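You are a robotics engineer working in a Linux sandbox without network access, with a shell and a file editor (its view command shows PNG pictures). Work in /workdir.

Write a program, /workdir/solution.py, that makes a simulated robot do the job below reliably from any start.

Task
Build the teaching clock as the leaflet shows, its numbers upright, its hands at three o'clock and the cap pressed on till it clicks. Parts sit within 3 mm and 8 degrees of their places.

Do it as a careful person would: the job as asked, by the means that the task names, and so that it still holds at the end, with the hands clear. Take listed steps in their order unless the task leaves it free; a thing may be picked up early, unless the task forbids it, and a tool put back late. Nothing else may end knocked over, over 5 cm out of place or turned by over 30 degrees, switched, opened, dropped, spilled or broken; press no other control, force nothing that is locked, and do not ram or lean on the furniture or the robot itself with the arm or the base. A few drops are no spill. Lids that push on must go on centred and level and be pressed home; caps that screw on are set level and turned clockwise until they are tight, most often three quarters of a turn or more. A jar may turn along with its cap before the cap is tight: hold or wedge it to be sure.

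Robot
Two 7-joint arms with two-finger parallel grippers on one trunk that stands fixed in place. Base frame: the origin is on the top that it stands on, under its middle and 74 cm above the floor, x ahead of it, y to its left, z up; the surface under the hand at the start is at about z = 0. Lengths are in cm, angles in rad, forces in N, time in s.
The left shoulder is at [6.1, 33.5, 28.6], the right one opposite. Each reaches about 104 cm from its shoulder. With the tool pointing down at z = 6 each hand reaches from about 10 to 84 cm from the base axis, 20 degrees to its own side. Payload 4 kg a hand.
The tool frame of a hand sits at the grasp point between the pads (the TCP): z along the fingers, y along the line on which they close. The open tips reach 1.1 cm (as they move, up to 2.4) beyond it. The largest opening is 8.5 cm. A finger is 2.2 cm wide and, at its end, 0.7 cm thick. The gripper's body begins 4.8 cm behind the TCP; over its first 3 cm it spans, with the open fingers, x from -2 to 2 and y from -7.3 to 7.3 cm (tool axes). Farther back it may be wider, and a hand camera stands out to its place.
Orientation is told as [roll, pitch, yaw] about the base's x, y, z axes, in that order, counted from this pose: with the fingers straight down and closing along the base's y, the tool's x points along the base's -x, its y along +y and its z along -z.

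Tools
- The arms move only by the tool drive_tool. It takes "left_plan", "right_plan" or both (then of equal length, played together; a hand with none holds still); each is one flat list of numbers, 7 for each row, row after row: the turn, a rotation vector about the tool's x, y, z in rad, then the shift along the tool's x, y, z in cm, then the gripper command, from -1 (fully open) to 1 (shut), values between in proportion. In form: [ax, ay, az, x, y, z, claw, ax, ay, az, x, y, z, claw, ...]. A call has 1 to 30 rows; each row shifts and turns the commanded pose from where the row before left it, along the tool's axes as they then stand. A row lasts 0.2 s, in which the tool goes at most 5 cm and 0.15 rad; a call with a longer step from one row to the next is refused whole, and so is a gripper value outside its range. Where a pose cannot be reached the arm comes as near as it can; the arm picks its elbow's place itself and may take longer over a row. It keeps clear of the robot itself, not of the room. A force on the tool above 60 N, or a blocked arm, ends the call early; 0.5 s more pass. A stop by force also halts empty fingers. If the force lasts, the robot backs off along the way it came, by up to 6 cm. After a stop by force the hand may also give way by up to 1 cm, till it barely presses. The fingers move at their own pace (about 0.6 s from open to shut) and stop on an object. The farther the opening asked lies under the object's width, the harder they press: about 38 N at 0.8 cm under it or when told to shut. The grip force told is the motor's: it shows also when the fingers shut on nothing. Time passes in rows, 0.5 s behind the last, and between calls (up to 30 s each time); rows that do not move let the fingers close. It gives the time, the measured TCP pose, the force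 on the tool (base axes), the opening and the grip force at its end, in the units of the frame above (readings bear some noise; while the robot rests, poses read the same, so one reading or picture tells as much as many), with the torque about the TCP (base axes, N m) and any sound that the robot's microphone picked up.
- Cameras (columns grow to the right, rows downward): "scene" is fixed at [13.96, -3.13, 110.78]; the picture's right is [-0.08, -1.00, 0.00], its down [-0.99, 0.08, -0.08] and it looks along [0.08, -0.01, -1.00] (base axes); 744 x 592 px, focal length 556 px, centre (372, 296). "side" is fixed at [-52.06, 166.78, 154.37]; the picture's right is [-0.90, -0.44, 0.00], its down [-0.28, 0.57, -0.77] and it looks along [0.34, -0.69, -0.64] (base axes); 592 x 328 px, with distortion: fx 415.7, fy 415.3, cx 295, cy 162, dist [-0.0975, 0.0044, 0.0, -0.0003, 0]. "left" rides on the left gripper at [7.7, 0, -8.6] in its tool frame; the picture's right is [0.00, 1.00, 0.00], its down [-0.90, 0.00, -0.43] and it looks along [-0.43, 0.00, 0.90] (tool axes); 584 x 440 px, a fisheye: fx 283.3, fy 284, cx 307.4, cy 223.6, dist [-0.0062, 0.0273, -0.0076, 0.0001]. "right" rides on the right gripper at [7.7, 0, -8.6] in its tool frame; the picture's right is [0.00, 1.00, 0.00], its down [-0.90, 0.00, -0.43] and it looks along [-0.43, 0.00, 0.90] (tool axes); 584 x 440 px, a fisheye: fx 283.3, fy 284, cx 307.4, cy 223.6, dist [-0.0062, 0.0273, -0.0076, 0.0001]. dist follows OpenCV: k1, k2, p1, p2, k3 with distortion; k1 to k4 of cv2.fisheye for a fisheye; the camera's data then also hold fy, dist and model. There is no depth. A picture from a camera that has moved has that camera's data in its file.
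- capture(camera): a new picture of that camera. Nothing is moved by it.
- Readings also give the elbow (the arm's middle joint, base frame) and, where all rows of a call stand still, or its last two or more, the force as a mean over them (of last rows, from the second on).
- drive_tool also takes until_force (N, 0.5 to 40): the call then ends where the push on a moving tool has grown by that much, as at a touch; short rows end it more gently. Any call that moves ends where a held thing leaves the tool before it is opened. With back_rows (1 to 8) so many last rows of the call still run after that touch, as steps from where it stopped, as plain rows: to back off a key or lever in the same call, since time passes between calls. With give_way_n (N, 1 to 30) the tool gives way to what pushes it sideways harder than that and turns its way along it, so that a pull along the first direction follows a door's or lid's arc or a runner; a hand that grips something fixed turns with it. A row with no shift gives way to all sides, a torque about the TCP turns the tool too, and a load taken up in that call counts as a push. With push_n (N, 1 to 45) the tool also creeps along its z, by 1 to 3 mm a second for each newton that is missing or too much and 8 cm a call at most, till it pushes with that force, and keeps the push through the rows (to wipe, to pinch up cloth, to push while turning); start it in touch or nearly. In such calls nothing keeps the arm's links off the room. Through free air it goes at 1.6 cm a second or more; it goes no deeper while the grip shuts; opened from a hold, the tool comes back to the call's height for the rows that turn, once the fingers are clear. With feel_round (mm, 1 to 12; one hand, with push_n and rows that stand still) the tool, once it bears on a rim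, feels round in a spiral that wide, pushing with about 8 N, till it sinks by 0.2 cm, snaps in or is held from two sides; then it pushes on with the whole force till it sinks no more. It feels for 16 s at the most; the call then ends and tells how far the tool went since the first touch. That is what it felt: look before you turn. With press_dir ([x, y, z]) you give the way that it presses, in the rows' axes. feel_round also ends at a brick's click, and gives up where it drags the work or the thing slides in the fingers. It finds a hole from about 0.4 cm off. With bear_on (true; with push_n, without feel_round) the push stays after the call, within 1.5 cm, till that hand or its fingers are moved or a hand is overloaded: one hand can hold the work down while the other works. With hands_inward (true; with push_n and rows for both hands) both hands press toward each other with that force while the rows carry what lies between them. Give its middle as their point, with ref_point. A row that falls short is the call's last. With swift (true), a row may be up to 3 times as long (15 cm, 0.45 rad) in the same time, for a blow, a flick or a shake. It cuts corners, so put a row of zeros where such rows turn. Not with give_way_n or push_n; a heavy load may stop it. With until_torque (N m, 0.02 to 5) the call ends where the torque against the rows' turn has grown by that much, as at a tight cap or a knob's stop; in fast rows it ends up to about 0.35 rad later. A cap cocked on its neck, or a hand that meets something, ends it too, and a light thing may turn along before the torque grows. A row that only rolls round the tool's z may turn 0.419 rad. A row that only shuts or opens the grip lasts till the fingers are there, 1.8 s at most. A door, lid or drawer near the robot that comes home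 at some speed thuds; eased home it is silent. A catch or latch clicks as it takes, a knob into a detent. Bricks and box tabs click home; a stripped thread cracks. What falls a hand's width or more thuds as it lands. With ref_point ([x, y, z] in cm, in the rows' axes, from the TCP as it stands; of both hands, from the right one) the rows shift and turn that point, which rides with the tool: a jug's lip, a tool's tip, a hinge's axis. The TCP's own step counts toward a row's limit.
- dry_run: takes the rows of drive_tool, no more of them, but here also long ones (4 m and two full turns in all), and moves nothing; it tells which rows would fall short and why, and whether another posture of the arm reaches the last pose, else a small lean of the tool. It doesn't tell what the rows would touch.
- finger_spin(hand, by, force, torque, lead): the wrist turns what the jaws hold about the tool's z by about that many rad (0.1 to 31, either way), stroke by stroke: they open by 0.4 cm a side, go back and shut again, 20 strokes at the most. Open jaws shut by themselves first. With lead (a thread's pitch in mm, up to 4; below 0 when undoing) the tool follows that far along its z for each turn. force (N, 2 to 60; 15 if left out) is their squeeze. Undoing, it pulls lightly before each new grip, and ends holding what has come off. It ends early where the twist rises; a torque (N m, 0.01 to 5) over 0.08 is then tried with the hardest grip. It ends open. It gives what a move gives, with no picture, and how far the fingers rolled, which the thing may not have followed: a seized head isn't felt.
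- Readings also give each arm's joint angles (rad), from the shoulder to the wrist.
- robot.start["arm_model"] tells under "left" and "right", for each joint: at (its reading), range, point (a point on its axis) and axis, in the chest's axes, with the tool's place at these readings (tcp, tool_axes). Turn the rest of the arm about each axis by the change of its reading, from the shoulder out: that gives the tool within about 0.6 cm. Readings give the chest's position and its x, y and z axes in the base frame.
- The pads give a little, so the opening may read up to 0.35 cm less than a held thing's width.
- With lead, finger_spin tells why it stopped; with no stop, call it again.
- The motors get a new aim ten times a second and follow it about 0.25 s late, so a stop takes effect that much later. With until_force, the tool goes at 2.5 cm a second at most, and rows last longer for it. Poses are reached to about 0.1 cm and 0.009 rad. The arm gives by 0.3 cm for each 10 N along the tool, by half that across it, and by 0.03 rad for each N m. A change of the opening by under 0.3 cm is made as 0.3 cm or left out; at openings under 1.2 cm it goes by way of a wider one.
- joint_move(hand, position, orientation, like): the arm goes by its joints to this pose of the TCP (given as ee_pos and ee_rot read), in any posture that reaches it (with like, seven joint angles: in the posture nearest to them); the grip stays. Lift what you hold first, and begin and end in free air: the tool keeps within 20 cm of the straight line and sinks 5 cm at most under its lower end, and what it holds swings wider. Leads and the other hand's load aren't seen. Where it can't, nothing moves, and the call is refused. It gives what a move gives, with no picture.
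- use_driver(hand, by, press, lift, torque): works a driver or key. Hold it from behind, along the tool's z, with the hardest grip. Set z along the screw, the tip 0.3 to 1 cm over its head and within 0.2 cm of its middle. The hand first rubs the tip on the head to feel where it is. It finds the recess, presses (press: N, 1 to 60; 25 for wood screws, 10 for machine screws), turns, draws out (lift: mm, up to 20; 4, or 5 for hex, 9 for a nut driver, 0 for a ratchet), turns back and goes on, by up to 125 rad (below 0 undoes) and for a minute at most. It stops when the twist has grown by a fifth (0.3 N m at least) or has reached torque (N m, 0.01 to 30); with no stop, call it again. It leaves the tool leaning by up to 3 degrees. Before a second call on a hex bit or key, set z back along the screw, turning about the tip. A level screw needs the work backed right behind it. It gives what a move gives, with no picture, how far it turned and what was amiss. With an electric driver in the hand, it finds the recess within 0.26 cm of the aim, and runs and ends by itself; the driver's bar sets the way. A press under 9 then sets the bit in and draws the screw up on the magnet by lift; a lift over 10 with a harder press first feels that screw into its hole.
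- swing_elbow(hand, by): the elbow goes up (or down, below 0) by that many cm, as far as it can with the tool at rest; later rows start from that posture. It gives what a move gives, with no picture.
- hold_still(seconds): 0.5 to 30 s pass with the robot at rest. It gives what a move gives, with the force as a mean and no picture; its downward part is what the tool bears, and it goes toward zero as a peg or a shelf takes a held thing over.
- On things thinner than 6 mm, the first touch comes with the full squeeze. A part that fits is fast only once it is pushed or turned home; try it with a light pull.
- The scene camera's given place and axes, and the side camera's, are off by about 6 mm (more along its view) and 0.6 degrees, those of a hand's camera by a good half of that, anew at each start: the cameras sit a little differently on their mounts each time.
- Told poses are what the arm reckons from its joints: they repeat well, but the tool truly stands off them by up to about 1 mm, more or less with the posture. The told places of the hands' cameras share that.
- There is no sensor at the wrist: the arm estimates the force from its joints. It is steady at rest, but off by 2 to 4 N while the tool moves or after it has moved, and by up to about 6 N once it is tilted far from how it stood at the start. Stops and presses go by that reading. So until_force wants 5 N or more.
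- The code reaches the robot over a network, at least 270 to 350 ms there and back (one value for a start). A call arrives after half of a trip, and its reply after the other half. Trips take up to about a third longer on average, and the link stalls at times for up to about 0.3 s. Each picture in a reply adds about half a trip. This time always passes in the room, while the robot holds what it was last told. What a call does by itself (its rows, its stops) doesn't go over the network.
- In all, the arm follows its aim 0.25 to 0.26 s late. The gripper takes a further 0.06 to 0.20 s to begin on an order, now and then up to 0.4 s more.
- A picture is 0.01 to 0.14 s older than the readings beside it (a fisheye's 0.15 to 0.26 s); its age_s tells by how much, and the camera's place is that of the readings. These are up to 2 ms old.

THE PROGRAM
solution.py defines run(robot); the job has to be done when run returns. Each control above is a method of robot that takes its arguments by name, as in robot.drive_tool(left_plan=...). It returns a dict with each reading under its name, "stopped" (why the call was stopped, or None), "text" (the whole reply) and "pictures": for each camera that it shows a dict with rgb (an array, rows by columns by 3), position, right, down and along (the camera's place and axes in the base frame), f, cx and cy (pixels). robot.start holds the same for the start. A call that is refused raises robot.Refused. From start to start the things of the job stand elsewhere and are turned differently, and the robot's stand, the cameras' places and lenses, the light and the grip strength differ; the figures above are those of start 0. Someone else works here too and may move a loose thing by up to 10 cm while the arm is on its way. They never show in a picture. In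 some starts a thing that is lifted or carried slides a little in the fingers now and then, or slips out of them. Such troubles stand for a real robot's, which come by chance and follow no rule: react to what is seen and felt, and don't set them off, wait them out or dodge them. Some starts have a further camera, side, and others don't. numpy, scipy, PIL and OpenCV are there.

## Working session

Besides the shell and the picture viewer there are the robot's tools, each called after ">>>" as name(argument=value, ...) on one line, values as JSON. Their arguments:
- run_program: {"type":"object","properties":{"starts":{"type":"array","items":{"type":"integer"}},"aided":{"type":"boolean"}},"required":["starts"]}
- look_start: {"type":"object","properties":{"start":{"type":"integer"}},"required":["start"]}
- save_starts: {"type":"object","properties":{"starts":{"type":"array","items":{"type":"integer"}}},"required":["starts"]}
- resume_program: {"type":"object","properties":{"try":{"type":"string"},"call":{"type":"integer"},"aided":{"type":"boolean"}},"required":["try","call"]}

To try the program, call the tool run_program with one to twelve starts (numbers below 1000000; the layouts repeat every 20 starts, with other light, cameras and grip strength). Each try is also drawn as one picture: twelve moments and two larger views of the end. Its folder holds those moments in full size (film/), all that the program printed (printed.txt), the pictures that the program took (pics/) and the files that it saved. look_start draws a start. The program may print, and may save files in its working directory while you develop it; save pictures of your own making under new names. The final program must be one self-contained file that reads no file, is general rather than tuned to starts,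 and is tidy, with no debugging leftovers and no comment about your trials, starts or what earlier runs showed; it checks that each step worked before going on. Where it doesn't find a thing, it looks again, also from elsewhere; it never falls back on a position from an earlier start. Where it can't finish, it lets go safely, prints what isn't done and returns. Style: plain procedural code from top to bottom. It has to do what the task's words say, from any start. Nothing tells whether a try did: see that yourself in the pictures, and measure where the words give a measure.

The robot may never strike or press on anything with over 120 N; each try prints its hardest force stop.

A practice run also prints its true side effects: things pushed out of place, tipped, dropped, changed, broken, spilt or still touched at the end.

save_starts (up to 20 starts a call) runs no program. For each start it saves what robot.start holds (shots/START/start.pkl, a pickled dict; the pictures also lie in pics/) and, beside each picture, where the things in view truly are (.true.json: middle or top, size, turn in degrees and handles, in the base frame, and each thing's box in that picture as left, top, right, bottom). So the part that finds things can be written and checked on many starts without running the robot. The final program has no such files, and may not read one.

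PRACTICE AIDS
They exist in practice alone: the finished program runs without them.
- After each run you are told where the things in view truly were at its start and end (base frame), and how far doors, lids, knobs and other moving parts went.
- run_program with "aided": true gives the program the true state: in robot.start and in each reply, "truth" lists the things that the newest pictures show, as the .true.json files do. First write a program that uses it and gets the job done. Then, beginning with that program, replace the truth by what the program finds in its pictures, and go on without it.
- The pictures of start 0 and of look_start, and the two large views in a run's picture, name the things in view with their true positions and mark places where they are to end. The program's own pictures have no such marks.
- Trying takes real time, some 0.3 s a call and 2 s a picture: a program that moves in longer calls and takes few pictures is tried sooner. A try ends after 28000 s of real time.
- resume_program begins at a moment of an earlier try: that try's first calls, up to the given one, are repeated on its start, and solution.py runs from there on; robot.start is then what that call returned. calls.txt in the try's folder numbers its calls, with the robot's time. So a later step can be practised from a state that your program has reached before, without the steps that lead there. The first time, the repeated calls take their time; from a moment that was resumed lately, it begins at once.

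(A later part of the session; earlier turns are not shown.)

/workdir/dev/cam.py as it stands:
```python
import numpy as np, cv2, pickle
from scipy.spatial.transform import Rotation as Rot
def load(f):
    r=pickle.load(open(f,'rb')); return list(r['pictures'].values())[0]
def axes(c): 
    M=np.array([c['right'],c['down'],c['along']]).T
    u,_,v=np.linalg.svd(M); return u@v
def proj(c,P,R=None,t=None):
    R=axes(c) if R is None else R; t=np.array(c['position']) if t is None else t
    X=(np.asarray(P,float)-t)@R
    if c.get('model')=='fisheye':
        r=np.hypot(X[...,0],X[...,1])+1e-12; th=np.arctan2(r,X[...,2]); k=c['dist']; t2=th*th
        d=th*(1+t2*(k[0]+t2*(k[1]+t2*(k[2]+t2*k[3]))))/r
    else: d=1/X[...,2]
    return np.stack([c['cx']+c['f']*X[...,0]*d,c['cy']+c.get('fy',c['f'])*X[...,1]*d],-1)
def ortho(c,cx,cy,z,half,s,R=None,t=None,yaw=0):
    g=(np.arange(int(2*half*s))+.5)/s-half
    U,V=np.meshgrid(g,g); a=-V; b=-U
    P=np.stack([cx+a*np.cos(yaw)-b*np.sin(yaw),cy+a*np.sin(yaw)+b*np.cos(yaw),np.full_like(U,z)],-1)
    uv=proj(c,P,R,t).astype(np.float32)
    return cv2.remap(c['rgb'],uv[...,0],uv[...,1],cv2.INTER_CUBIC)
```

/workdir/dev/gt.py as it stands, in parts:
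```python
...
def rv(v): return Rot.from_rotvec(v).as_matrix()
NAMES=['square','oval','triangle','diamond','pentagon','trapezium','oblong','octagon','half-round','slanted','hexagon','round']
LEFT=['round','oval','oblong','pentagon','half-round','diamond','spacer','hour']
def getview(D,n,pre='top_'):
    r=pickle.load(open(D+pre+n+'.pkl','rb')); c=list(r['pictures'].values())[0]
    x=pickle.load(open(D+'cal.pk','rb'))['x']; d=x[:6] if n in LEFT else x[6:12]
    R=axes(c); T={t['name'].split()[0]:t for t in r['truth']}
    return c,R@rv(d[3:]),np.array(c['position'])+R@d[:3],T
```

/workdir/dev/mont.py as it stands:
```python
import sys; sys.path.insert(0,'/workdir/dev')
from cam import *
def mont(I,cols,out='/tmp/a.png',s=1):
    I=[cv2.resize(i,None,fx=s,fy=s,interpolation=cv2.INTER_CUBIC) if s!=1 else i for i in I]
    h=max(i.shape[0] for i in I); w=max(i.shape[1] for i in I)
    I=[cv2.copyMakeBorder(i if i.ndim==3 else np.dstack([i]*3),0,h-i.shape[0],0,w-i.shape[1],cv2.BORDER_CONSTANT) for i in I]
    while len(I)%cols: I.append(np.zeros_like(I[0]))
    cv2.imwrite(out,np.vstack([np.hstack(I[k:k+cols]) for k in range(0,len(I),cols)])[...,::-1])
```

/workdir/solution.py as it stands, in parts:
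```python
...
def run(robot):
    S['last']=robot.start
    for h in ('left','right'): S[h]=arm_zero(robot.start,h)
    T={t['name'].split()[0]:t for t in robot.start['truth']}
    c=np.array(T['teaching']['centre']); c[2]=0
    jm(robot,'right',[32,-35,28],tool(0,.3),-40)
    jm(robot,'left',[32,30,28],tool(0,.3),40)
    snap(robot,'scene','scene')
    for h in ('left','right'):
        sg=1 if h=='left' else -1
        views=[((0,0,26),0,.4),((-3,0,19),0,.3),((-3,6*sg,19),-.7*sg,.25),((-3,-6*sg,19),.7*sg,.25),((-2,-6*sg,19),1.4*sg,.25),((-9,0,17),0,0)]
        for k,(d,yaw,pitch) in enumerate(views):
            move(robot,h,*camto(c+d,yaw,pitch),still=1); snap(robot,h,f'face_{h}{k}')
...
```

```bash
cd /workdir
cat > dev/s1_kit.py <<'E'
"""Builds the teaching clock: twelve number blocks, hour hand, spacer ring, minute hand, cap.

Lengths are in cm, angles in rad, poses are 4 x 4 matrices in the base frame.
A part's frame lies in its underside: x to the right of its number (along a hand), z up.
The face's frame lies on the table under the pin: x toward three o'clock, y toward twelve.
"""
import cv2
import numpy as np
from numpy.linalg import inv, norm
from scipy.optimize import least_squares
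from scipy.spatial.transform import Rotation


class Trouble(Exception):
    """A step could not be done."""


# ---------------------------------------------------------------- geometry

def pose(at=(0, 0, 0), turn=(0, 0, 0)):
    T = np.eye(4)
    T[:3, :3] = Rotation.from_rotvec(turn).as_matrix()
    T[:3, 3] = at
    return T


def flat(x, y, z, yaw=0.0):
    return pose((x, y, z), (0, 0, yaw))


def carry(T, points):
    return points @ T[:3, :3].T + T[:3, 3]


def turn_of(T):
    return Rotation.from_matrix(T[:3, :3]).as_rotvec()


def yaw_of(T):
    return np.arctan2(T[1, 0], T[0, 0])


def tilt_of(T):
    return np.arccos(np.clip(T[2, 2], -1, 1))


def wrap(angle):
    return (angle + np.pi) % (2 * np.pi) - np.pi


def unit(v):
    return v / (norm(v, axis=-1, keepdims=True) + 1e-9)


def lifted(points, z):
    return np.concatenate([points, np.broadcast_to(z, points.shape[:-1])[..., None]], -1)


def polygon(sides, a, b, first=0.0):
    t = np.radians(first) + 2 * np.pi * np.arange(sides) / sides
    return np.stack([a * np.cos(t), b * np.sin(t)], 1)


def along(loops, spacing):
    """Evenly spaced points on closed loops, with the normals to the right of their way."""
    points, normals = [np.zeros((0, 2))], [np.zeros((0, 2))]
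    for loop in loops:
        edges = np.roll(loop, -1, 0) - loop
        ends = np.cumsum(norm(edges, axis=1))
        s = np.arange(spacing / 2, ends[-1], spacing)
        k = np.searchsorted(ends, s)
        points.append(loop[k] + edges[k] - unit(edges[k]) * (ends[k] - s)[:, None])
        normals.append(unit(edges[k])[:, ::-1] * [1, -1])
    return np.vstack(points), np.vstack(normals)


# ---------------------------------------------------------------- the kit

FACE_RADIUS, FACE_TOP, DIAL_RADIUS, PIN_TOP = 14.0, 2.0, 7.8, 5.8
POCKET_RING, POCKET_FLOOR, TRAY_FLOOR, BEVEL = 10.6, 1.0, 0.4, 0.08

# Outlines of the printed figures in 0.1 mm, the ink on the left; a slash begins a hole.
FIGURES = {
    "0": "-2,72 -26,65 -39,50 -46,25 -47,-12 -44,-34 -31,-58 -15,-69 5,-71 26,-65 41,-47 48,-19 "
         "49,17 45,41 36,58 20,70 / 0,50 15,44 21,15 19,-30 14,-43 2,-48 -11,-44 -18,-24 -17,30 -11,44",
    "1": "-7,70 -42,48 -42,27 -8,47 -8,-48 -44,-48 -44,-69 52,-69 52,-48 20,-48 20,70",
    "2": "-32,64 -46,46 -47,33 -23,31 -12,46 1,49 13,43 16,29 8,14 -40,-30 -50,-49 -50,-69 47,-69 "
         "47,-46 -17,-46 -6,-31 15,-14 39,12 45,28 41,52 28,65 8,72 -12,72",
    "3": "-6,72 -21,69 -35,61 -47,36 -23,34 -14,48 0,52 15,47 20,35 17,21 8,14 -13,12 -13,-9 8,-11 "
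         "22,-24 21,-39 13,-48 1,-50 -15,-47 -25,-32 -50,-35 -41,-56 -28,-66 -11,-71 13,-71 36,-62 "
         "48,-44 49,-27 43,-12 24,2 41,17 46,40 40,56 29,66 15,71",
    "4": "5,70 -53,-20 -53,-41 10,-41 10,-69 36,-69 36,-41 55,-41 55,-20 36,-20 36,70 "
         "/ 10,38 10,-20 -29,-20",
    "5": "-41,70 -45,-8 -22,-8 -7,1 7,0 17,-9 21,-26 16,-41 2,-48 -12,-46 -24,-32 -50,-35 -46,-50 "
         "-36,-62 -19,-70 10,-71 35,-58 46,-42 49,-24 41,6 22,21 7,24 -19,17 -16,49 40,49 40,70",
    "6": "-4,72 -27,62 -39,44 -47,15 -48,-20 -42,-41 -29,-60 -13,-69 5,-71 26,-65 39,-54 46,-41 49,-17 "
         "41,6 25,19 3,21 -19,10 -16,35 -5,47 9,48 21,36 45,40 40,54 28,66 13,71 "
         "/ -2,0 11,-3 20,-17 19,-36 5,-48 -10,-44 -17,-28 -16,-10",
    "7": "-47,70 -47,48 19,48 -7,5 -22,-30 -28,-69 0,-69 7,-23 20,8 46,48 46,70",
    "8": "0,72 -19,69 -33,62 -43,49 -46,36 -42,19 -27,3 -46,-13 -49,-40 -35,-62 -10,-71 14,-70 34,-62 "
         "48,-39 45,-13 26,3 41,18 45,36 40,54 24,68 / -9,-7 6,-7 17,-15 19,-36 10,-49 -10,-49 "
         "-20,-38 -20,-19 / -8,52 7,52 16,41 15,23 5,14 -8,14 -17,24 -17,42",
    "9": "3,72 -18,69 -31,63 -43,50 -49,30 -45,4 -32,-14 -15,-21 0,-20 20,-10 14,-39 1,-48 -12,-46 "
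         "-21,-34 -45,-38 -35,-60 -10,-71 9,-70 30,-57 42,-38 48,-12 47,18 39,48 22,67 "
         "/ -7,49 9,47 18,33 19,19 11,4 0,0 -12,3 -21,20 -18,38",
}


def printed(number, size):
    text = str(number)
    return [(np.array([p.split(",") for p in loop.split()], float)
             + [112 * (i - (len(text) - 1) / 2), 0]) * size / 100
            for i, figure in enumerate(text) for loop in FIGURES[figure].split("/")]


def block(number, outline, turns, grips, hue, saturation, size=1.0, ink=1):
    """turns: the outline's symmetry; grips: closing directions in degrees; ink: white 1, black -1."""
    hour = number * np.pi / 6
    return dict(name=f"block {number}", outline=np.array(outline, float), height=2.4, turns=turns,
                grips=grips, hue=hue, saturation=saturation, marks=printed(number, size), ink=ink,
                seat=flat(POCKET_RING * np.sin(hour), POCKET_RING * np.cos(hour), POCKET_FLOOR),
                mouth=FACE_TOP, round=False)


def pin_part(name, outline, height, seat, hue, saturation, bore=True):
    is_round = np.ptp(norm(outline, axis=1)) < 0.01
    return dict(name=name, outline=outline, height=height, turns=1, hue=hue, saturation=saturation,
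                grips=range(0, 180, 15) if is_round else (90,), ink=0, seat=seat, mouth=PIN_TOP,
                marks=[polygon(24, 0.47, 0.47)] if bore else [], round=is_round)


def hand_outline(length):
    side = np.vstack([[(length - 1.2, 0.6)], polygon(36, 1.8, 1.8, 5)[2:16], [(-3.1, 0.87)]])
    return np.vstack([[(length, 0)], side, side[::-1] * [1, -1]])


BLOCKS = [
    block(1, [(-1.45, -1.45), (1.45, -1.45), (1.45, 1.45), (-1.45, 1.45)], 4, (0, 90), 3, 0.4),
    block(2, polygon(14, 2.0, 1.32), 2, (90,), 120, 0.36),
    block(3, polygon(3, 2.3, 2.3, 90), 3, (30, 90, 150), 49, 0.5, size=0.8, ink=-1),
    block(4, polygon(4, 1.7, 2.15), 2, (38.3, 141.7), 277, 0.18, size=0.84),
    block(5, polygon(5, 1.95, 1.95, 90), 5, (18, 54, 90, 126, 162), 26, 0.5),
    block(6, [(-2, -1.3), (2, -1.3), (1.1, 1.3), (-1.1, 1.3)], 1, (90,), 218, 0.25),
    block(7, [(-1.1, -1.85), (1.1, -1.85), (1.1, 1.85), (-1.1, 1.85)], 2, (0, 90), 330, 0.1, ink=-1),
    block(8, polygon(8, 1.87, 1.87, 22.5), 8, (0, 45, 90, 135), 185, 0.35),
    block(9, polygon(16, 2.1, 2.7)[:9] - [0, 1.2], 1, (90,), 3, 0.35),
    block(10, [(-2.1, -1.2), (1.1, -1.2), (2.1, 1.2), (-1.1, 1.2)], 2, (90, 157.4), 122, 0.36, size=0.84),
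    block(11, polygon(6, 1.98, 1.98), 6, (30, 90, 150), 26, 0.5, size=0.84),
    block(12, polygon(16, 1.75, 1.75), 16, np.arange(11.25, 180, 22.5), 218, 0.25, size=0.84),
]
HOUR = pin_part("hour hand", hand_outline(5.8), 1.0, flat(0, 0, FACE_TOP), 3, 0.35)
RING = pin_part("spacer ring", polygon(36, 1.57, 1.57), 0.8, flat(0, 0, FACE_TOP + 1.0), None, 0)
MINUTE = pin_part("minute hand", hand_outline(8.4), 1.0, flat(0, 0, FACE_TOP + 1.8, np.pi / 2), 218, 0.25)
CAP = pin_part("cap", polygon(36, 1.22, 1.22), 1.9, flat(0, 0, FACE_TOP + 2.8), 49, 0.5, bore=False)
KIT = BLOCKS + [HOUR, RING, MINUTE, CAP]  # in the leaflet's order
E
cat > dev/s2_vision.py <<'E'


# ---------------------------------------------------------------- pictures

def make_view(picture, mount=np.eye(4), gains=1.0):
    """A picture with its camera's pose; mount corrects that pose and gains the colour cast."""
    told = np.eye(4)
    told[:3, :3] = Rotation.from_matrix(
        np.array([picture["right"], picture["down"], picture["along"]]).T).as_matrix()
    told[:3, 3] = picture["position"]
    raw = cv2.GaussianBlur(np.asarray(picture["rgb"], np.float32) / 255, (0, 0), 0.7)
    burnt = np.clip((raw.min(2, keepdims=True) - 0.85) / 0.15, 0, 1)
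    return dict(image=(raw * (burnt + (1 - burnt) * gains)).astype(np.float32), told=told, T=told @ mount,
                focal=np.array([picture["f"], picture.get("fy", picture["f"])]),
                centre=np.array([picture["cx"], picture["cy"]]), dist=picture.get("dist", [0, 0]),
                fisheye=picture.get("model") == "fisheye", free=np.ones(raw.shape[:2], np.float32))


def project(view, points, T=None):
    local = carry(inv(view["T"] if T is None else T), points)
    radius = norm(local[..., :2], axis=-1) + 1e-9
    angle = np.arctan2(radius, local[..., 2])
    r = np.minimum(angle, 1.6) if view["fisheye"] else np.tan(np.minimum(angle, 1.0))
    terms = view["dist"][:4 if view["fisheye"] else 2]
    r = r * (1 + sum(k * r ** (2 * i + 2) for i, k in enumerate(terms)))
    return view["centre"] + view["focal"] * local[..., :2] * (r / radius)[..., None]


def sample(image, pixels):
    pixels = pixels.astype(np.float32)
    return cv2.remap(image, pixels[..., 0], pixels[..., 1], cv2.INTER_LINEAR)


def plan_view(view, T, half, scale):
    """The plane z = 0 of T seen from above: its grid (rows y, columns x), colours and unhidden cells."""
    ticks = np.arange(-round(half * scale), round(half * scale) + 1) / scale
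    grid = np.stack(np.meshgrid(ticks, ticks), -1)
    pixels = project(view, carry(T, lifted(grid, 0.0)))
    return grid, sample(view["image"], pixels), sample(view["free"], pixels)


def likeness(part, colours):
    """From 0 to 1: how well these colours match the part's paint."""
    hue, saturation, value = np.moveaxis(cv2.cvtColor(colours, cv2.COLOR_RGB2HSV), -1, 0)
    if part["hue"] is None:
        return np.clip((0.62 - value) / 0.2, 0, 1) * np.clip((0.42 - saturation) / 0.12, 0, 1)
    width = 13 if 20 < part["hue"] < 60 else 17 if part["hue"] < 20 else 32
    off = np.degrees(wrap(np.radians(hue - part["hue"]))) / width
    return (np.exp(-off ** 4) * np.clip(saturation / part["saturation"] * 4 - 3, 0, 1)
            * np.clip(value / 0.1, 0, 1))


def edge_field(colours):
    """Edge directions as complex numbers of twice the angle, near 1 in size at any clear edge."""
    tones = np.sqrt(colours + 0.02)
    tones = tones + 1.5 * (tones - tones.mean(2, keepdims=True))
    slope = cv2.Sobel(tones, -1, 1, 0) + 1j * cv2.Sobel(tones, -1, 0, 1)
    return (slope ** 2).sum(2) / ((np.abs(slope) ** 2).sum(2) + 0.03)


def match_outline(field, scale, cells, points, normals, yaws):
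    """Scores an outline at the cells (column, row) for each yaw; gives the best score and yaw per cell."""
    pad = int(norm(points, axis=1).max() * scale) + 2
    field = np.pad(field, pad).astype(np.complex64)
    width = field.shape[1]
    origins = (cells + pad) @ [1, width]
    scores = []
    for yaw in yaws:
        spin = np.exp(1j * yaw)
        offsets = np.round(points @ [1, 1j] * spin * scale)
        expected = np.conj((normals @ [1, 1j] * spin) ** 2).astype(np.complex64)
        found = field.ravel()[origins[:, None] + (offsets.real + offsets.imag * width).astype(int)]
        scores.append((found * expected).real.mean(1))
    return np.max(scores, 0), yaws[np.argmax(scores, 0)]


def cross_sections(view, points, tangents, outward, reach):
    """Colours across model edges in half pixels. Gives pixels, picture normals, offsets and colours."""
    pixels = project(view, points)
    normals = unit(project(view, points + 0.02 * tangents) - pixels)[:, ::-1] * [1, -1]
    normals *= np.sign(((project(view, points + 0.02 * outward) - pixels) * normals).sum(1))[:, None]
    steps = int(2 * reach) + 5
    offsets = np.arange(-steps, steps + 1) / 2
    spots = pixels[:, None] + normals[:, None] * offsets[:, None]
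    free = sample(view["free"], spots)[:, steps - 4:steps + 5].min(1) > 0.5
    return pixels, normals, offsets, sample(view["image"], spots), free


def peaks(response, offsets, reach):
    """The offset and height of each row's best peak within reach, nearer ones preferred."""
    left, middle, right = response[:, :-2], response[:, 1:-1], response[:, 2:]
    s = offsets[1:-1]
    merit = middle * (middle >= left) * (middle > right) * (abs(s) <= reach) * np.exp(-(s / reach) ** 2)
    rows, k = np.arange(len(merit)), merit.argmax(1)
    a, b, c = left[rows, k], middle[rows, k], right[rows, k]
    return s[k] + np.clip((a - c) / (a - 2 * b + c - 1e-9), -1, 1) / 4, b * (merit[rows, k] > 0)


def edge_errors(view, edges, T, camera=None):
    """Weighted distances in pixels between model points at pose T and the edges found for them."""
    shift = project(view, carry(T, edges["points"]), camera) - edges["pixels"]
    return (shift * edges["normals"]).sum(1) * edges["weights"]


def pixels_per_cm(view, point):
    return view["focal"][0] / norm(point - view["T"][:3, 3])


# ---------------------------------------------------------------- seeing the face

def search_face(view, centre, half):
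    """The face's rough pose and its score, from its two rims and then its pockets."""
    scale = 4
    grid, colours, _ = plan_view(view, flat(*centre, FACE_TOP), half + FACE_RADIUS, scale)
    value = cv2.blur(colours.min(2), (7 * scale, 7 * scale))
    cells = np.argwhere((abs(grid).max(2) <= half) & (value > 0.25))[:, ::-1]
    if not len(cells):
        return None, 0.0
    field = edge_field(colours)
    rims = along([polygon(90, r, r) for r in (DIAL_RADIUS, FACE_RADIUS)], 1.0)
    scores, _ = match_outline(field, scale, cells, *rims, np.zeros(1))
    best = cells[scores.argmax()]
    pockets = along([b["outline"] * 1.03 + b["seat"][:2, 3] for b in BLOCKS], 0.4)
    near = cells[abs(cells - best).max(1) <= 2]
    fits, yaws = match_outline(field, scale, near, *pockets, np.radians(np.arange(0, 360, 1.0)))
    x, y = grid[best[1], best[0]] + centre
    return flat(x, y, 0, yaws[fits.argmax()]), scores.max()


def dial_edges(view, face, reach):
    """Finds the dial's rim and ticks within reach (cm) of where the face's pose puts them."""
    rim, minutes, hours = polygon(120, 1, 1, 1.5), polygon(60, 1, 1), polygon(12, 1, 1)
    ticks = np.vstack([hours * 6.8, hours * 7.1, hours * 7.4] + [minutes * 7.3, minutes * 7.45] * (reach < 0.3))
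    points = lifted(np.vstack([rim * DIAL_RADIUS, ticks]), FACE_TOP)
    across = lifted(np.vstack([rim, unit(ticks)[:, ::-1] * [-1, 1]]), 0.0) @ face[:3, :3].T
    reach = max(reach * pixels_per_cm(view, face[:3, 3]), 1.5)
    pixels, normals, offsets, colours, free = cross_sections(
        view, carry(face, points), np.cross(across, face[:3, 2]), across, reach)
    light = colours.mean(2)
    pale = colours[..., 2] - 0.5 * colours[..., 0]
    blueness = colours[..., 2] / (colours[..., 0] + 0.01)
    white_to_wood = np.clip(np.roll(blueness, 4, 1) - np.roll(blueness, -4, 1), 0, 0.1) * 10
    white_to_wood *= np.minimum(np.roll(blueness, 4, 1) > 0.7, np.roll(light, -4, 1) > 0.4 * light)
    sides = np.minimum(np.roll(light, 4, 1), np.roll(light, -4, 1)) + 0.01
    on_rim = (np.arange(len(points)) < len(rim))[:, None]
    response = np.where(on_rim, -np.gradient(pale, axis=1) / (light + 0.05) * white_to_wood * 3,
                        (1 - light / sides) * (blueness > 0.7) * (sides > 0.15))
    offset, height = peaks(response, offsets, reach)
    good = free & (height > 0.04)
    return dict(points=points[good], normals=normals[good], weights=np.clip(height[good] / 0.12, 0, 1),
                pixels=(pixels + normals * offset[:, None])[good])


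def fit_face(view, face, play=0.1):
    """Fits the face's pose to the dial. play is the doubt about its height. Gives pose and edges."""
    start = face
    x = np.zeros(6)
    stiffness = 0.3 / np.array([5, 5, play, play / 25, play / 25, 1])
    for reach in (1.0, 0.5, 0.25, 0.15):
        edges = dial_edges(view, face, reach)
        x = least_squares(lambda x: np.r_[edge_errors(view, edges, start @ pose(x[:3], x[3:])), x * stiffness],
                          x, loss="cauchy", f_scale=0.3 + reach * 2, x_scale=[1, 1, 1, 0.1, 0.1, 0.1]).x
        face = start @ pose(x[:3], x[3:])
    close = abs(edge_errors(view, edges, face)) < 0.6 * edges["weights"]
    return face, {key: value[close] for key, value in edges.items()}


def calibrate(views, face):
    """The camera's offset on its mount and the face's pose, from several views of the dial."""
    seen = [(view, fit_face(view, face, play=0.5)[1]) for view in views]
    seen = [(view, edges) for view, edges in seen if len(edges["points"]) > 80]
    if len(seen) < 3:
        return None, face

    def errors(x):
        mount, moved = pose(x[:3], x[3:6]), face @ flat(*x[6:10])
        rows = [x[:3], x[3:6] * 50, x[8:9] * 5]
        for (view, edges), slack in zip(seen, x[10:].reshape(-1, 6)):
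            rows += [edge_errors(view, edges, moved, view["told"] @ mount @ pose(slack[:3], slack[3:])),
                     slack[:3] * 10, slack[3:] * 250]
        return np.concatenate(rows)

    x = least_squares(errors, np.zeros(10 + 6 * len(seen)), x_scale="jac").x
    return pose(x[:3], x[3:6]), face @ flat(*x[6:10])


def white_gains(views, face):
    """Colour gains that make the dial's white neutral."""
    spots = carry(face, lifted(np.stack([polygon(60, r, r) for r in (2.5, 3.5, 4.3, 6.3)]), FACE_TOP))
    colours = np.vstack([sample(v["image"], project(v, spots)).reshape(-1, 3) for v in views])
    white = colours[(colours.max(1) < 0.96) & (colours.min(1) > np.maximum(0.35, 0.65 * colours.max(1)))]
    if len(white) < 20:
        return 1.0
    tint = np.median(white / white.mean(1, keepdims=True), 0)
    return tint ** -0.7


# ---------------------------------------------------------------- seeing the parts

def search_part(view, part, centre, half, floor, count=3):
    """Likely poses of an upright part that stands at the height floor, best first, with their scores."""
    scale = 8
    size = norm(part["outline"], axis=1).max()
    grid, colours, free = plan_view(view, flat(*centre, floor + part["height"]), half + size, scale)
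    kernel = cv2.circle(np.zeros((19, 19), np.float32), (9, 9), 7, 1.0, 2)
    paint = cv2.filter2D(likeness(part, colours) * free, -1, kernel / kernel.sum())
    paint *= abs(grid).max(2) <= half
    cells = np.argwhere(paint > 0.3)[:, ::-1]
    if not len(cells):
        return []
    field = cv2.GaussianBlur((edge_field(colours) * free).astype(np.complex64).view(np.float32)
                             .reshape(*free.shape, 2), (0, 0), 0.6) @ [1, 1j]
    busy = cv2.blur(abs(field), (4 * scale, 4 * scale))
    cells = cells[np.argsort(-(np.minimum(paint, 0.6) * busy)[cells[:, 1], cells[:, 0]])[:4000]]
    yaws = np.linspace(0, 2 * np.pi, 1 if part["round"] else int(size * 28), endpoint=False)
    scores, yaws = match_outline(field, scale, cells, *along([part["outline"]] + part["marks"], size / 9), yaws)
    scores *= np.minimum(paint[cells[:, 1], cells[:, 0]] + 0.4, 1)
    found = []
    while len(found) < count and scores.max() > 0.25:
        k = scores.argmax()
        found.append((flat(*(grid[cells[k, 1], cells[k, 0]] + centre), floor, yaws[k]), scores[k]))
        scores[norm(cells - cells[k], axis=1) < 1.5 * scale] = 0
    return found


def part_edges(view, part, T, reach, sunk=0.0):
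    """Finds the part's silhouette and marks within reach (cm). Its lowest sunk cm are hidden."""
    eye = carry(inv(T), view["T"][:3, 3])
    top = part["height"]
    bevel = 0.3 if part is CAP else BEVEL
    rim, rim_out = along([part["outline"]], 0.12)
    facing = ((eye[:2] - rim) * rim_out).sum(1)
    lean = np.arctan2(abs(facing), eye[2] - top)
    rim = rim - rim_out * (bevel * (1 - np.cos(lean)))[:, None]
    rim_z = np.where(facing > 0, bevel * (1 - np.sin(lean)) * (part is not CAP), top - bevel * (1 - np.sin(lean)))
    marks, marks_out = along(part["marks"], 0.08)
    points = np.vstack([lifted(rim, rim_z), lifted(marks, top - (0 if part["ink"] else BEVEL / 2))])
    outward = lifted(np.vstack([rim_out, marks_out]), 0.0) @ T[:3, :3].T
    reach = max(reach * pixels_per_cm(view, T[:3, 3]), 1.5)
    pixels, normals, offsets, colours, free = cross_sections(
        view, carry(T, points), np.cross(outward, T[:3, 2]), outward, reach)
    is_mark = np.arange(len(points)) >= len(rim)
    tones = colours + 1.5 * (colours - colours.mean(2, keepdims=True))
    response = norm(np.gradient(tones, axis=1), axis=2)
    paint = likeness(part, colours)
    inside, outside = np.roll(paint, 4, 1), np.roll(paint, -4, 1)
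    response[~is_mark] *= (np.minimum(0.1 + 2 * inside, 1) * (1 - 0.85 * outside))[~is_mark]
    if part["ink"]:
        ink = colours.min(2) if part["ink"] > 0 else -colours.max(2)
        response[is_mark] = -2 * np.gradient(ink, axis=1)[is_mark]
    offset, height = peaks(response, offsets, reach)
    shown = (free | is_mark) & (points[:, 2] >= sunk)
    weights = np.clip(height / 0.03 - 0.3, 0, 1) * np.where(is_mark & (part["ink"] == 0), 0.5, 1.0)
    return dict(points=points[shown], normals=normals[shown], weights=weights[shown], is_mark=is_mark[shown],
                pixels=(pixels + normals * offset[:, None])[shown])


def fit_part(view, part, start, doubt, sunk=0.0):
    """Fits a part's pose to its edges; doubt is that of start along and about the part's own axes.

    Gives the pose and the share of the silhouette and of the marks that was found there.
    """
    T, x = start, np.zeros(8)
    stiffness = 1.0 / np.r_[doubt, 0.5, 0.5]
    for reach in (0.4, 0.25, 0.15, 0.1):
        edges = part_edges(view, part, T, reach, sunk)
        if len(edges["points"]) < 20:
            return start, 0.0, 0.0

        def errors(x):
            bloom = np.where(edges["is_mark"], x[6], x[7]) * edges["weights"]
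            return edge_errors(view, edges, start @ pose(x[:3], x[3:6])) + bloom

        for _ in range(3):
            trust = 1 / np.sqrt(1 + (errors(x) / (0.1 + 4 * reach)) ** 2)
            slopes = np.stack([errors(x + step) - errors(x) for step in np.eye(8) * 1e-4], 1) / 1e-4
            x = x - np.linalg.lstsq(np.vstack([slopes * trust[:, None], np.diag(stiffness)]),
                                    np.r_[errors(x) * trust, x * stiffness], rcond=None)[0]
        T = start @ pose(x[:3], x[3:6])
    hit = (edges["weights"] > 0.2) & (abs(errors(x)) < edges["weights"])
    shares = [hit[kind].mean() if kind.any() else 1.0 for kind in (~edges["is_mark"], edges["is_mark"])]
    return T, shares[0], shares[1]


def number_match(view, part, T):
    """Correlation of the block's top with its number as printed."""
    scale = 30
    grid, colours, _ = plan_view(view, T @ flat(0, 0, part["height"]), 1.1, scale)
    drawn, top = np.zeros((2, *grid.shape[:2]), np.float32)
    for canvas, loops in ((drawn, part["marks"]), (top, [part["outline"] * 0.8])):
        corners = [np.round((loop - grid[0, 0]) * scale * 16).astype(np.int32) for loop in loops]
        cv2.fillPoly(canvas, corners, 1.0, shift=4)
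    drawn = cv2.GaussianBlur(drawn, (0, 0), max(1.0, scale / pixels_per_cm(view, T[:3, 3])))
    ink = colours.min(2) if part["ink"] > 0 else -colours.max(2)
    return float(np.nan_to_num(np.corrcoef(drawn[top > 0], ink[top > 0] + 1e-6 * grid[top > 0][:, 0])[0, 1]))


def measure_part(view, part, T):
    """Refines a rough pose of an upright part. Gives the pose and how sure it is, from 0 to 1."""
    doubt = (1, 1, 0.15, 0.003, 0.003, 0.001 if part["round"] else 0.3)
    T, rim, marks = fit_part(view, part, T, doubt)
    if not part["ink"]:
        return T, min(rim + 0.1, marks + 0.35, 1.0)
    turned = [T @ flat(0, 0, 0, 2 * np.pi * k / part["turns"]) for k in range(part["turns"])]
    turned.sort(key=lambda option: -number_match(view, part, option))
    fits = [fit_part(view, part, option, doubt) for option in turned[:2]]
    match, T, rim = max(((number_match(view, part, f[0]), f[0], f[1]) for f in fits), key=lambda f: f[0])
    return T, min(rim + 0.3, match)
E
cat > dev/tv.py <<'E'
import sys,pickle,time,json,glob; sys.path.insert(0,'/workdir/dev')
exec(open('/workdir/dev/s1_kit.py').read()); exec(open('/workdir/dev/s2_vision.py').read())
from mont import mont,load
np.set_printoptions(precision=3,suppress=True,linewidth=170)
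NAMES=['square','oval','triangle','diamond','pentagon','trapezium','oblong','octagon','half-round','slanted','hexagon','round','hour','spacer','minute','cap']
def truepose(t):
    n=t['name'].split()[0]
    if n=='teaching': return flat(*t['centre'][:2],0,np.radians(t['yaw']))
    p=KIT[NAMES.index(n)]; o=p['outline']; yaw=np.radians(t['yaw']+(90 if n in('hour','minute') else 0))
    return flat(*t['centre'][:2],t['foot_top_z'][0],yaw)@flat(*(-(o.max(0)+o.min(0))/2),0)
def truths(L): return {t['name'].split()[0]:truepose(t) for t in L if t['name'].split()[0] in NAMES+['teaching']}
def diff(A,B): D=inv(A)@B; return np.r_[B[:3,3]-A[:3,3],np.degrees(turn_of(D))]
def draw(view,part,T,half=60,s=3,sunk=0):
    e=part_edges(view,part,T,.1,sunk); u=project(view,carry(T,np.array([0,0,part['height']/2])))
    M=np.array([[-s,0,half*s+s*u[0]],[0,-s,half*s+s*u[1]]])
    im=cv2.warpAffine((view['image'].clip(0,1)*255).astype(np.uint8),M,(2*half*s,2*half*s),flags=cv2.INTER_CUBIC)
    err=edge_errors(view,e,T)
    for p,w,r in zip(project(view,carry(T,e['points']))@M[:,:2].T+M[:,2],e['weights'],err): cv2.circle(im,(int(round(p[0])),int(round(p[1]))),1,(0,255,255) if w>.2 and abs(r)<w else (255,0,255),-1)
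    return im
E
cat > /tmp/a.py <<'E'
exec(open('/workdir/dev/tv.py').read())
t0=time.time()
for i in range(20):
    s=pickle.load(open(f'/workdir/shots/{i}/start.pkl','rb')); v=make_view(s['pictures']['scene'])
    tr=truths(json.load(open(f'/workdir/shots/{i}/pics/000_scene.true.json'))['things'])
    F,sc=search_face(v,(35,0),30); g=white_gains([v],F); v=make_view(s['pictures']['scene'],gains=g)
    out=[]
    if i<8:
      for n,p in zip(NAMES,KIT):
        if n not in tr: continue
        c=search_part(v,p,(30,7),55,.4)
        k=[j for j,(T,_) in enumerate(c) if norm(diff(tr[n],T)[:2])<2.5]
        if k!=[0]: out.append((n,k,[round(float(x[1]),2) for x in c]))
    print(i,diff(tr['teaching'],F)[[0,1,5]],round(sc,2),g,out,round(time.time()-t0))
E
python3 /tmp/a.py
cat > /tmp/b.py <<'E'
exec(open('/workdir/dev/tv.py').read())
LEFT=['round','oval','oblong','pentagon','half-round','diamond','spacer','hour']
I=[]
for D,f in (('/workdir/runs/005_start17/',(31.8,12)),('/workdir/runs/005_start16/',(36.8,7))):
    cal={}
    for h in ('left','right'):
        t0=time.time(); V=[make_view(load(D+f'face_{h}{k}.pkl')) for k in (0,2,3,4)]
        F,sc=search_face(V[0],f,8); m,F=calibrate(V,F); cal[h]=m,white_gains(V,F); print(h,sc,m[:3,3],turn_of(m),F[:3,3],np.degrees(yaw_of(F)),cal[h][1],time.time()-t0)
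    for n,p in zip(NAMES,KIT):
        o=[]
        for pre in ('top_','obl_'):
            r=pickle.load(open(D+pre+n+'.pkl','rb')); v=make_view(list(r['pictures'].values())[0],*cal['left' if n in LEFT else 'right']); tr=truths(r['truth'])
            G=tr.get(n); 
            if G is None: G=flat(*(2*tr['hexagon'][:2,3]-tr['square'][:2,3]),.4)
            c=search_part(v,p,G[:2,3]+.5,3,.4)
            if not c: o.append('none'); continue
            T,q=measure_part(v,p,c[0][0]); o.append('%.2f %.2f %s'%(c[0][1],q,diff(G,T)[[0,1,2,5]].round(2)))
            if pre=='obl_' and D.endswith('17/'): I.append(draw(v,p,T))
        print('%-10s'%n,*o)
mont(I,4)
E
python3 /tmp/b.py
```

```text
0 [ 0.2 -1.  -0. ] 0.96 [0.962 0.983 1.061] [('diamond', [0, 1], [0.61, 0.33]), ('pentagon', [1], [0.57, 0.48, 0.45]), ('slanted', [0, 2], [0.48, 0.35, 0.3])] 4
1 [0.7  0.75 1.  ] 0.96 [0.955 0.985 1.067] [('diamond', [0, 2], [0.63, 0.35, 0.33]), ('pentagon', [1], [0.55, 0.32, 0.28]), ('oblong', [2], [0.43, 0.38, 0.33]), ('hexagon', [0, 1], [0.59, 0.27, 0.27])] 9
2 [ 0.2  -0.75 -1.  ] 0.96 [0.988 0.99  1.023] [('oval', [0, 2], [0.7, 0.58, 0.44]), ('triangle', [0, 1], [0.63, 0.3, 0.28]), ('diamond', [0, 1], [0.65, 0.35]), ('hexagon', [0, 2], [0.61, 0.46, 0.29])] 14
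3 [-0.05  0.   -0.  ] 0.96 [0.949 0.991 1.068] [('oval', [0, 2], [0.73, 0.54, 0.37]), ('triangle', [0, 1], [0.67, 0.28]), ('diamond', [0, 1], [0.65, 0.33, 0.31]), ('pentagon', [], [0.6, 0.34]), ('oblong', [], [0.37, 0.34, 0.28]), ('hexagon', [0, 2], [0.6, 0.28, 0.26])] 18
4 [ 0.7  -0.25 -0.  ] 0.95 [0.945 0.99  1.075] [('oval', [0, 2], [0.71, 0.5, 0.35]), ('triangle', [0, 2], [0.68, 0.33, 0.3]), ('diamond', [0, 1], [0.63, 0.29]), ('pentagon', [], [0.58, 0.39, 0.33]), ('oblong', [2], [0.37, 0.35, 0.34]), ('octagon', [0, 1], [0.74, 0.28]), ('half-round', [0, 2], [0.73, 0.42, 0.4]), ('hexagon', [0, 2], [0.6, 0.44, 0.34])] 22
5 [-0.3 -0.5 -1. ] 0.97 [0.984 0.994 1.024] [('oval', [0, 2], [0.7, 0.55, 0.36]), ('triangle', [0, 1], [0.67, 0.32, 0.26]), ('diamond', [0, 1], [0.66, 0.36])] 27
6 [-0.8  0.  -0. ] 0.97 [0.948 0.991 1.07 ] [('oval', [0, 2], [0.75, 0.57, 0.34]), ('diamond', [0, 1], [0.66, 0.35]), ('slanted', [0, 2], [0.66, 0.36, 0.29]), ('minute', [0, 1], [0.86, 0.38, 0.38])] 31
7 [-0.55  1.   -0.  ] 0.93 [0.969 0.998 1.036] [('oval', [0, 2], [0.71, 0.5, 0.38]), ('triangle', [0, 1], [0.66, 0.28, 0.26]), ('diamond', [0, 1], [0.64, 0.31]), ('pentagon', [0, 2], [0.64, 0.53, 0.26]), ('hexagon', [0, 2], [0.61, 0.46, 0.31])] 36
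8 [-0.8  -1.75 -0.  ] 0.94 [0.95  0.987 1.072] [] 36
9 [ 0.7   0.75 -0.  ] 0.97 [0.963 0.986 1.055] [] 36
10 [-0.05  0.25 -0.  ] 0.95 [0.964 0.984 1.06 ] [] 36
11 [-0.5  0.7  1. ] 0.97 1.0 [] 36
12 [ 1.2   0.25 -0.  ] 0.96 [0.952 0.99  1.065] [] 36
13 [-1.05  0.5  -0.  ] 0.97 [0.937 0.989 1.087] [] 36
14 [-0.4  1.7 -1. ] 0.97 [0.934 0.992 1.088] [] 37
15 [ 0.7   0.25 -1.  ] 0.96 [0.954 0.99  1.062] [] 37
16 [-0.8  1.   1. ] 0.93 [0.942 0.995 1.072] [] 37
17 [-1.3  0.5 -1. ] 0.96 [0.905 0.985 1.144] [] 37
18 [ 0.2 -1.  -0. ] 0.94 [0.96  0.995 1.051] [] 37
19 [-0.05  1.   -0.  ] 0.97 [0.98  0.987 1.036] [] 37
left 0.8633738 [ 0.313 -0.023 -0.193] [-0.001  0.004 -0.001] [31.825 12.002 -0.005] -89.97646076820017 [0.924 0.982 1.118] 0.2640724182128906
right 0.879735 [ 0.032  0.037 -0.019] [-0.007 -0.001  0.001] [31.806 11.955  0.003] -89.6611588643424 [0.943 0.979 1.091] 0.24976563453674316
square     0.78 0.99 [ 0.04 -0.03  0.02  0.41] 0.79 0.98 [ 0.06  0.01 -0.02  0.17]
oval       0.78 0.99 [ 0.08  0.06 -0.08 -0.02] 0.78 0.98 [ 0.08  0.06 -0.08  0.1 ]
triangle   0.73 0.97 [ 0.03 -0.08  0.03  0.44] 0.76 0.92 [ 0.08 -0.02 -0.21  0.6 ]
diamond    0.66 0.98 [ 0.01  0.   -0.08  0.31] 0.66 0.98 [ 0.01  0.01 -0.07  0.11]
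pentagon   0.57 0.96 [0.06 0.05 0.08 0.05] 0.38 0.97 [-0.02  0.04  0.1   0.21]
trapezium  0.79 0.99 [-0.02 -0.13  0.03  0.64] 0.76 0.99 [-0.08 -0.06  0.03  0.78]
oblong     0.75 0.98 [ 0.04  0.02 -0.06 -0.1 ] 0.74 0.98 [ 0.05  0.02 -0.09  0.08]
octagon    0.80 0.99 [-0.03 -0.08 -0.01  0.54] 0.79 1.00 [-0.15 -0.02 -0.08  0.45]
half-round 0.80 0.98 [ 0.01 -0.02 -0.02  0.36] 0.79 0.98 [-0.01  0.01 -0.01 -0.13]
slanted    0.72 0.99 [-0.03 -0.09  0.13  0.4 ] 0.71 0.99 [-0.03 -0.03  0.1   0.37]
hexagon    0.69 0.99 [ 0.03 -0.11  0.06  0.43] 0.67 1.00 [ 0.   -0.04  0.05  0.55]
round      0.72 0.98 [-0.01  0.06  0.11 -0.03] 0.70 0.99 [-0.06  0.04  0.13 -0.16]
hour       0.89 1.00 [ 0.02 -0.04 -0.04  0.13] 0.89 1.00 [0.04 0.03 0.01 0.14]
spacer     0.88 0.54 [ 0.   -0.05  0.02 89.  ] 0.89 0.89 [-0.04 -0.04  0.01 89.  ]
minute     0.88 1.00 [-0.03 -0.09  0.03  0.45] 0.82 0.97 [-0.04 -0.04  0.08  0.45]
cap        0.94 1.00 [0.01 0.41 0.09 0.  ] 0.96 1.00 [-0.02  0.47  0.02  0.  ]
left 0.8551921 [ 0.132  0.099 -0.115] [-0.003  0.001 -0.002] [36.761  7.016 -0.004] -89.80563644953013 [0.971 0.996 1.036] 0.2636246681213379
right 0.8668579 [0.15  0.049 0.012] [0.001 0.004 0.001] [36.801  7.012 -0.001] -89.97826151932239 [1.005 0.992 1.004] 0.24997925758361816
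square     0.77 0.99 [ 0.03 -0.03  0.01 -0.51] 0.74 0.98 [-0.01 -0.02  0.   -0.25]
oval       0.80 0.99 [-0.02 -0.03 -0.03  0.1 ] 0.79 0.99 [-0.05  0.05 -0.1   0.15]
triangle   0.71 0.97 [ 0.02  0.05 -0.01 -0.46] 0.71 0.97 [ 0.03  0.07 -0.11 -0.21]
diamond    0.65 0.98 [-0.02 -0.   -0.07  0.1 ] 0.67 0.99 [-0.07  0.01 -0.03  0.3 ]
pentagon   0.73 0.95 [-0.03 -0.09  0.1   0.27] 0.70 0.97 [-0.08 -0.04  0.08  0.51]
trapezium  0.79 0.99 [ 0.1  -0.01  0.01 -0.18] 0.79 0.99 [ 0.03 -0.02  0.02  0.2 ]
oblong     0.77 0.98 [-0.01  0.01 -0.05  0.15] 0.75 0.97 [-0.05  0.01 -0.07  0.24]
octagon    0.81 0.99 [ 0.02 -0.03 -0.04 -0.34] 0.78 0.99 [-0.   -0.03 -0.11  0.02]
half-round 0.81 0.97 [ 0.03 -0.04 -0.    0.32] 0.78 0.99 [-0.   -0.02 -0.02  0.04]
slanted    0.74 0.99 [ 0.03  0.04  0.08 -0.4 ] 0.73 0.99 [-0.02  0.04 -0.   -0.7 ]
hexagon    0.68 0.99 [ 0.01  0.03  0.07 -0.27] 0.66 0.99 [-0.03  0.04  0.06 -0.42]
round      0.71 0.98 [-0.05 -0.02  0.13  0.08] 0.72 0.99 [-0.08  0.    0.12  0.14]
hour       0.88 1.00 [-0.03 -0.07  0.02  0.17] 0.91 1.00 [-0.04 -0.06 -0.02  0.27]
spacer     0.87 0.89 [-0.04 -0.02  0.05 90.  ] 0.85 0.78 [-0.05  0.01  0.02 90.  ]
minute     0.85 0.94 [ 0.02 -0.04 -0.01 -0.37] 0.84 0.92 [-0.02 -0.06  0.06 -0.39]
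cap        0.94 1.00 [-0.09  0.66  0.09  0.  ] 0.95 1.00 [-0.15  0.66  0.01  0.  ]
```

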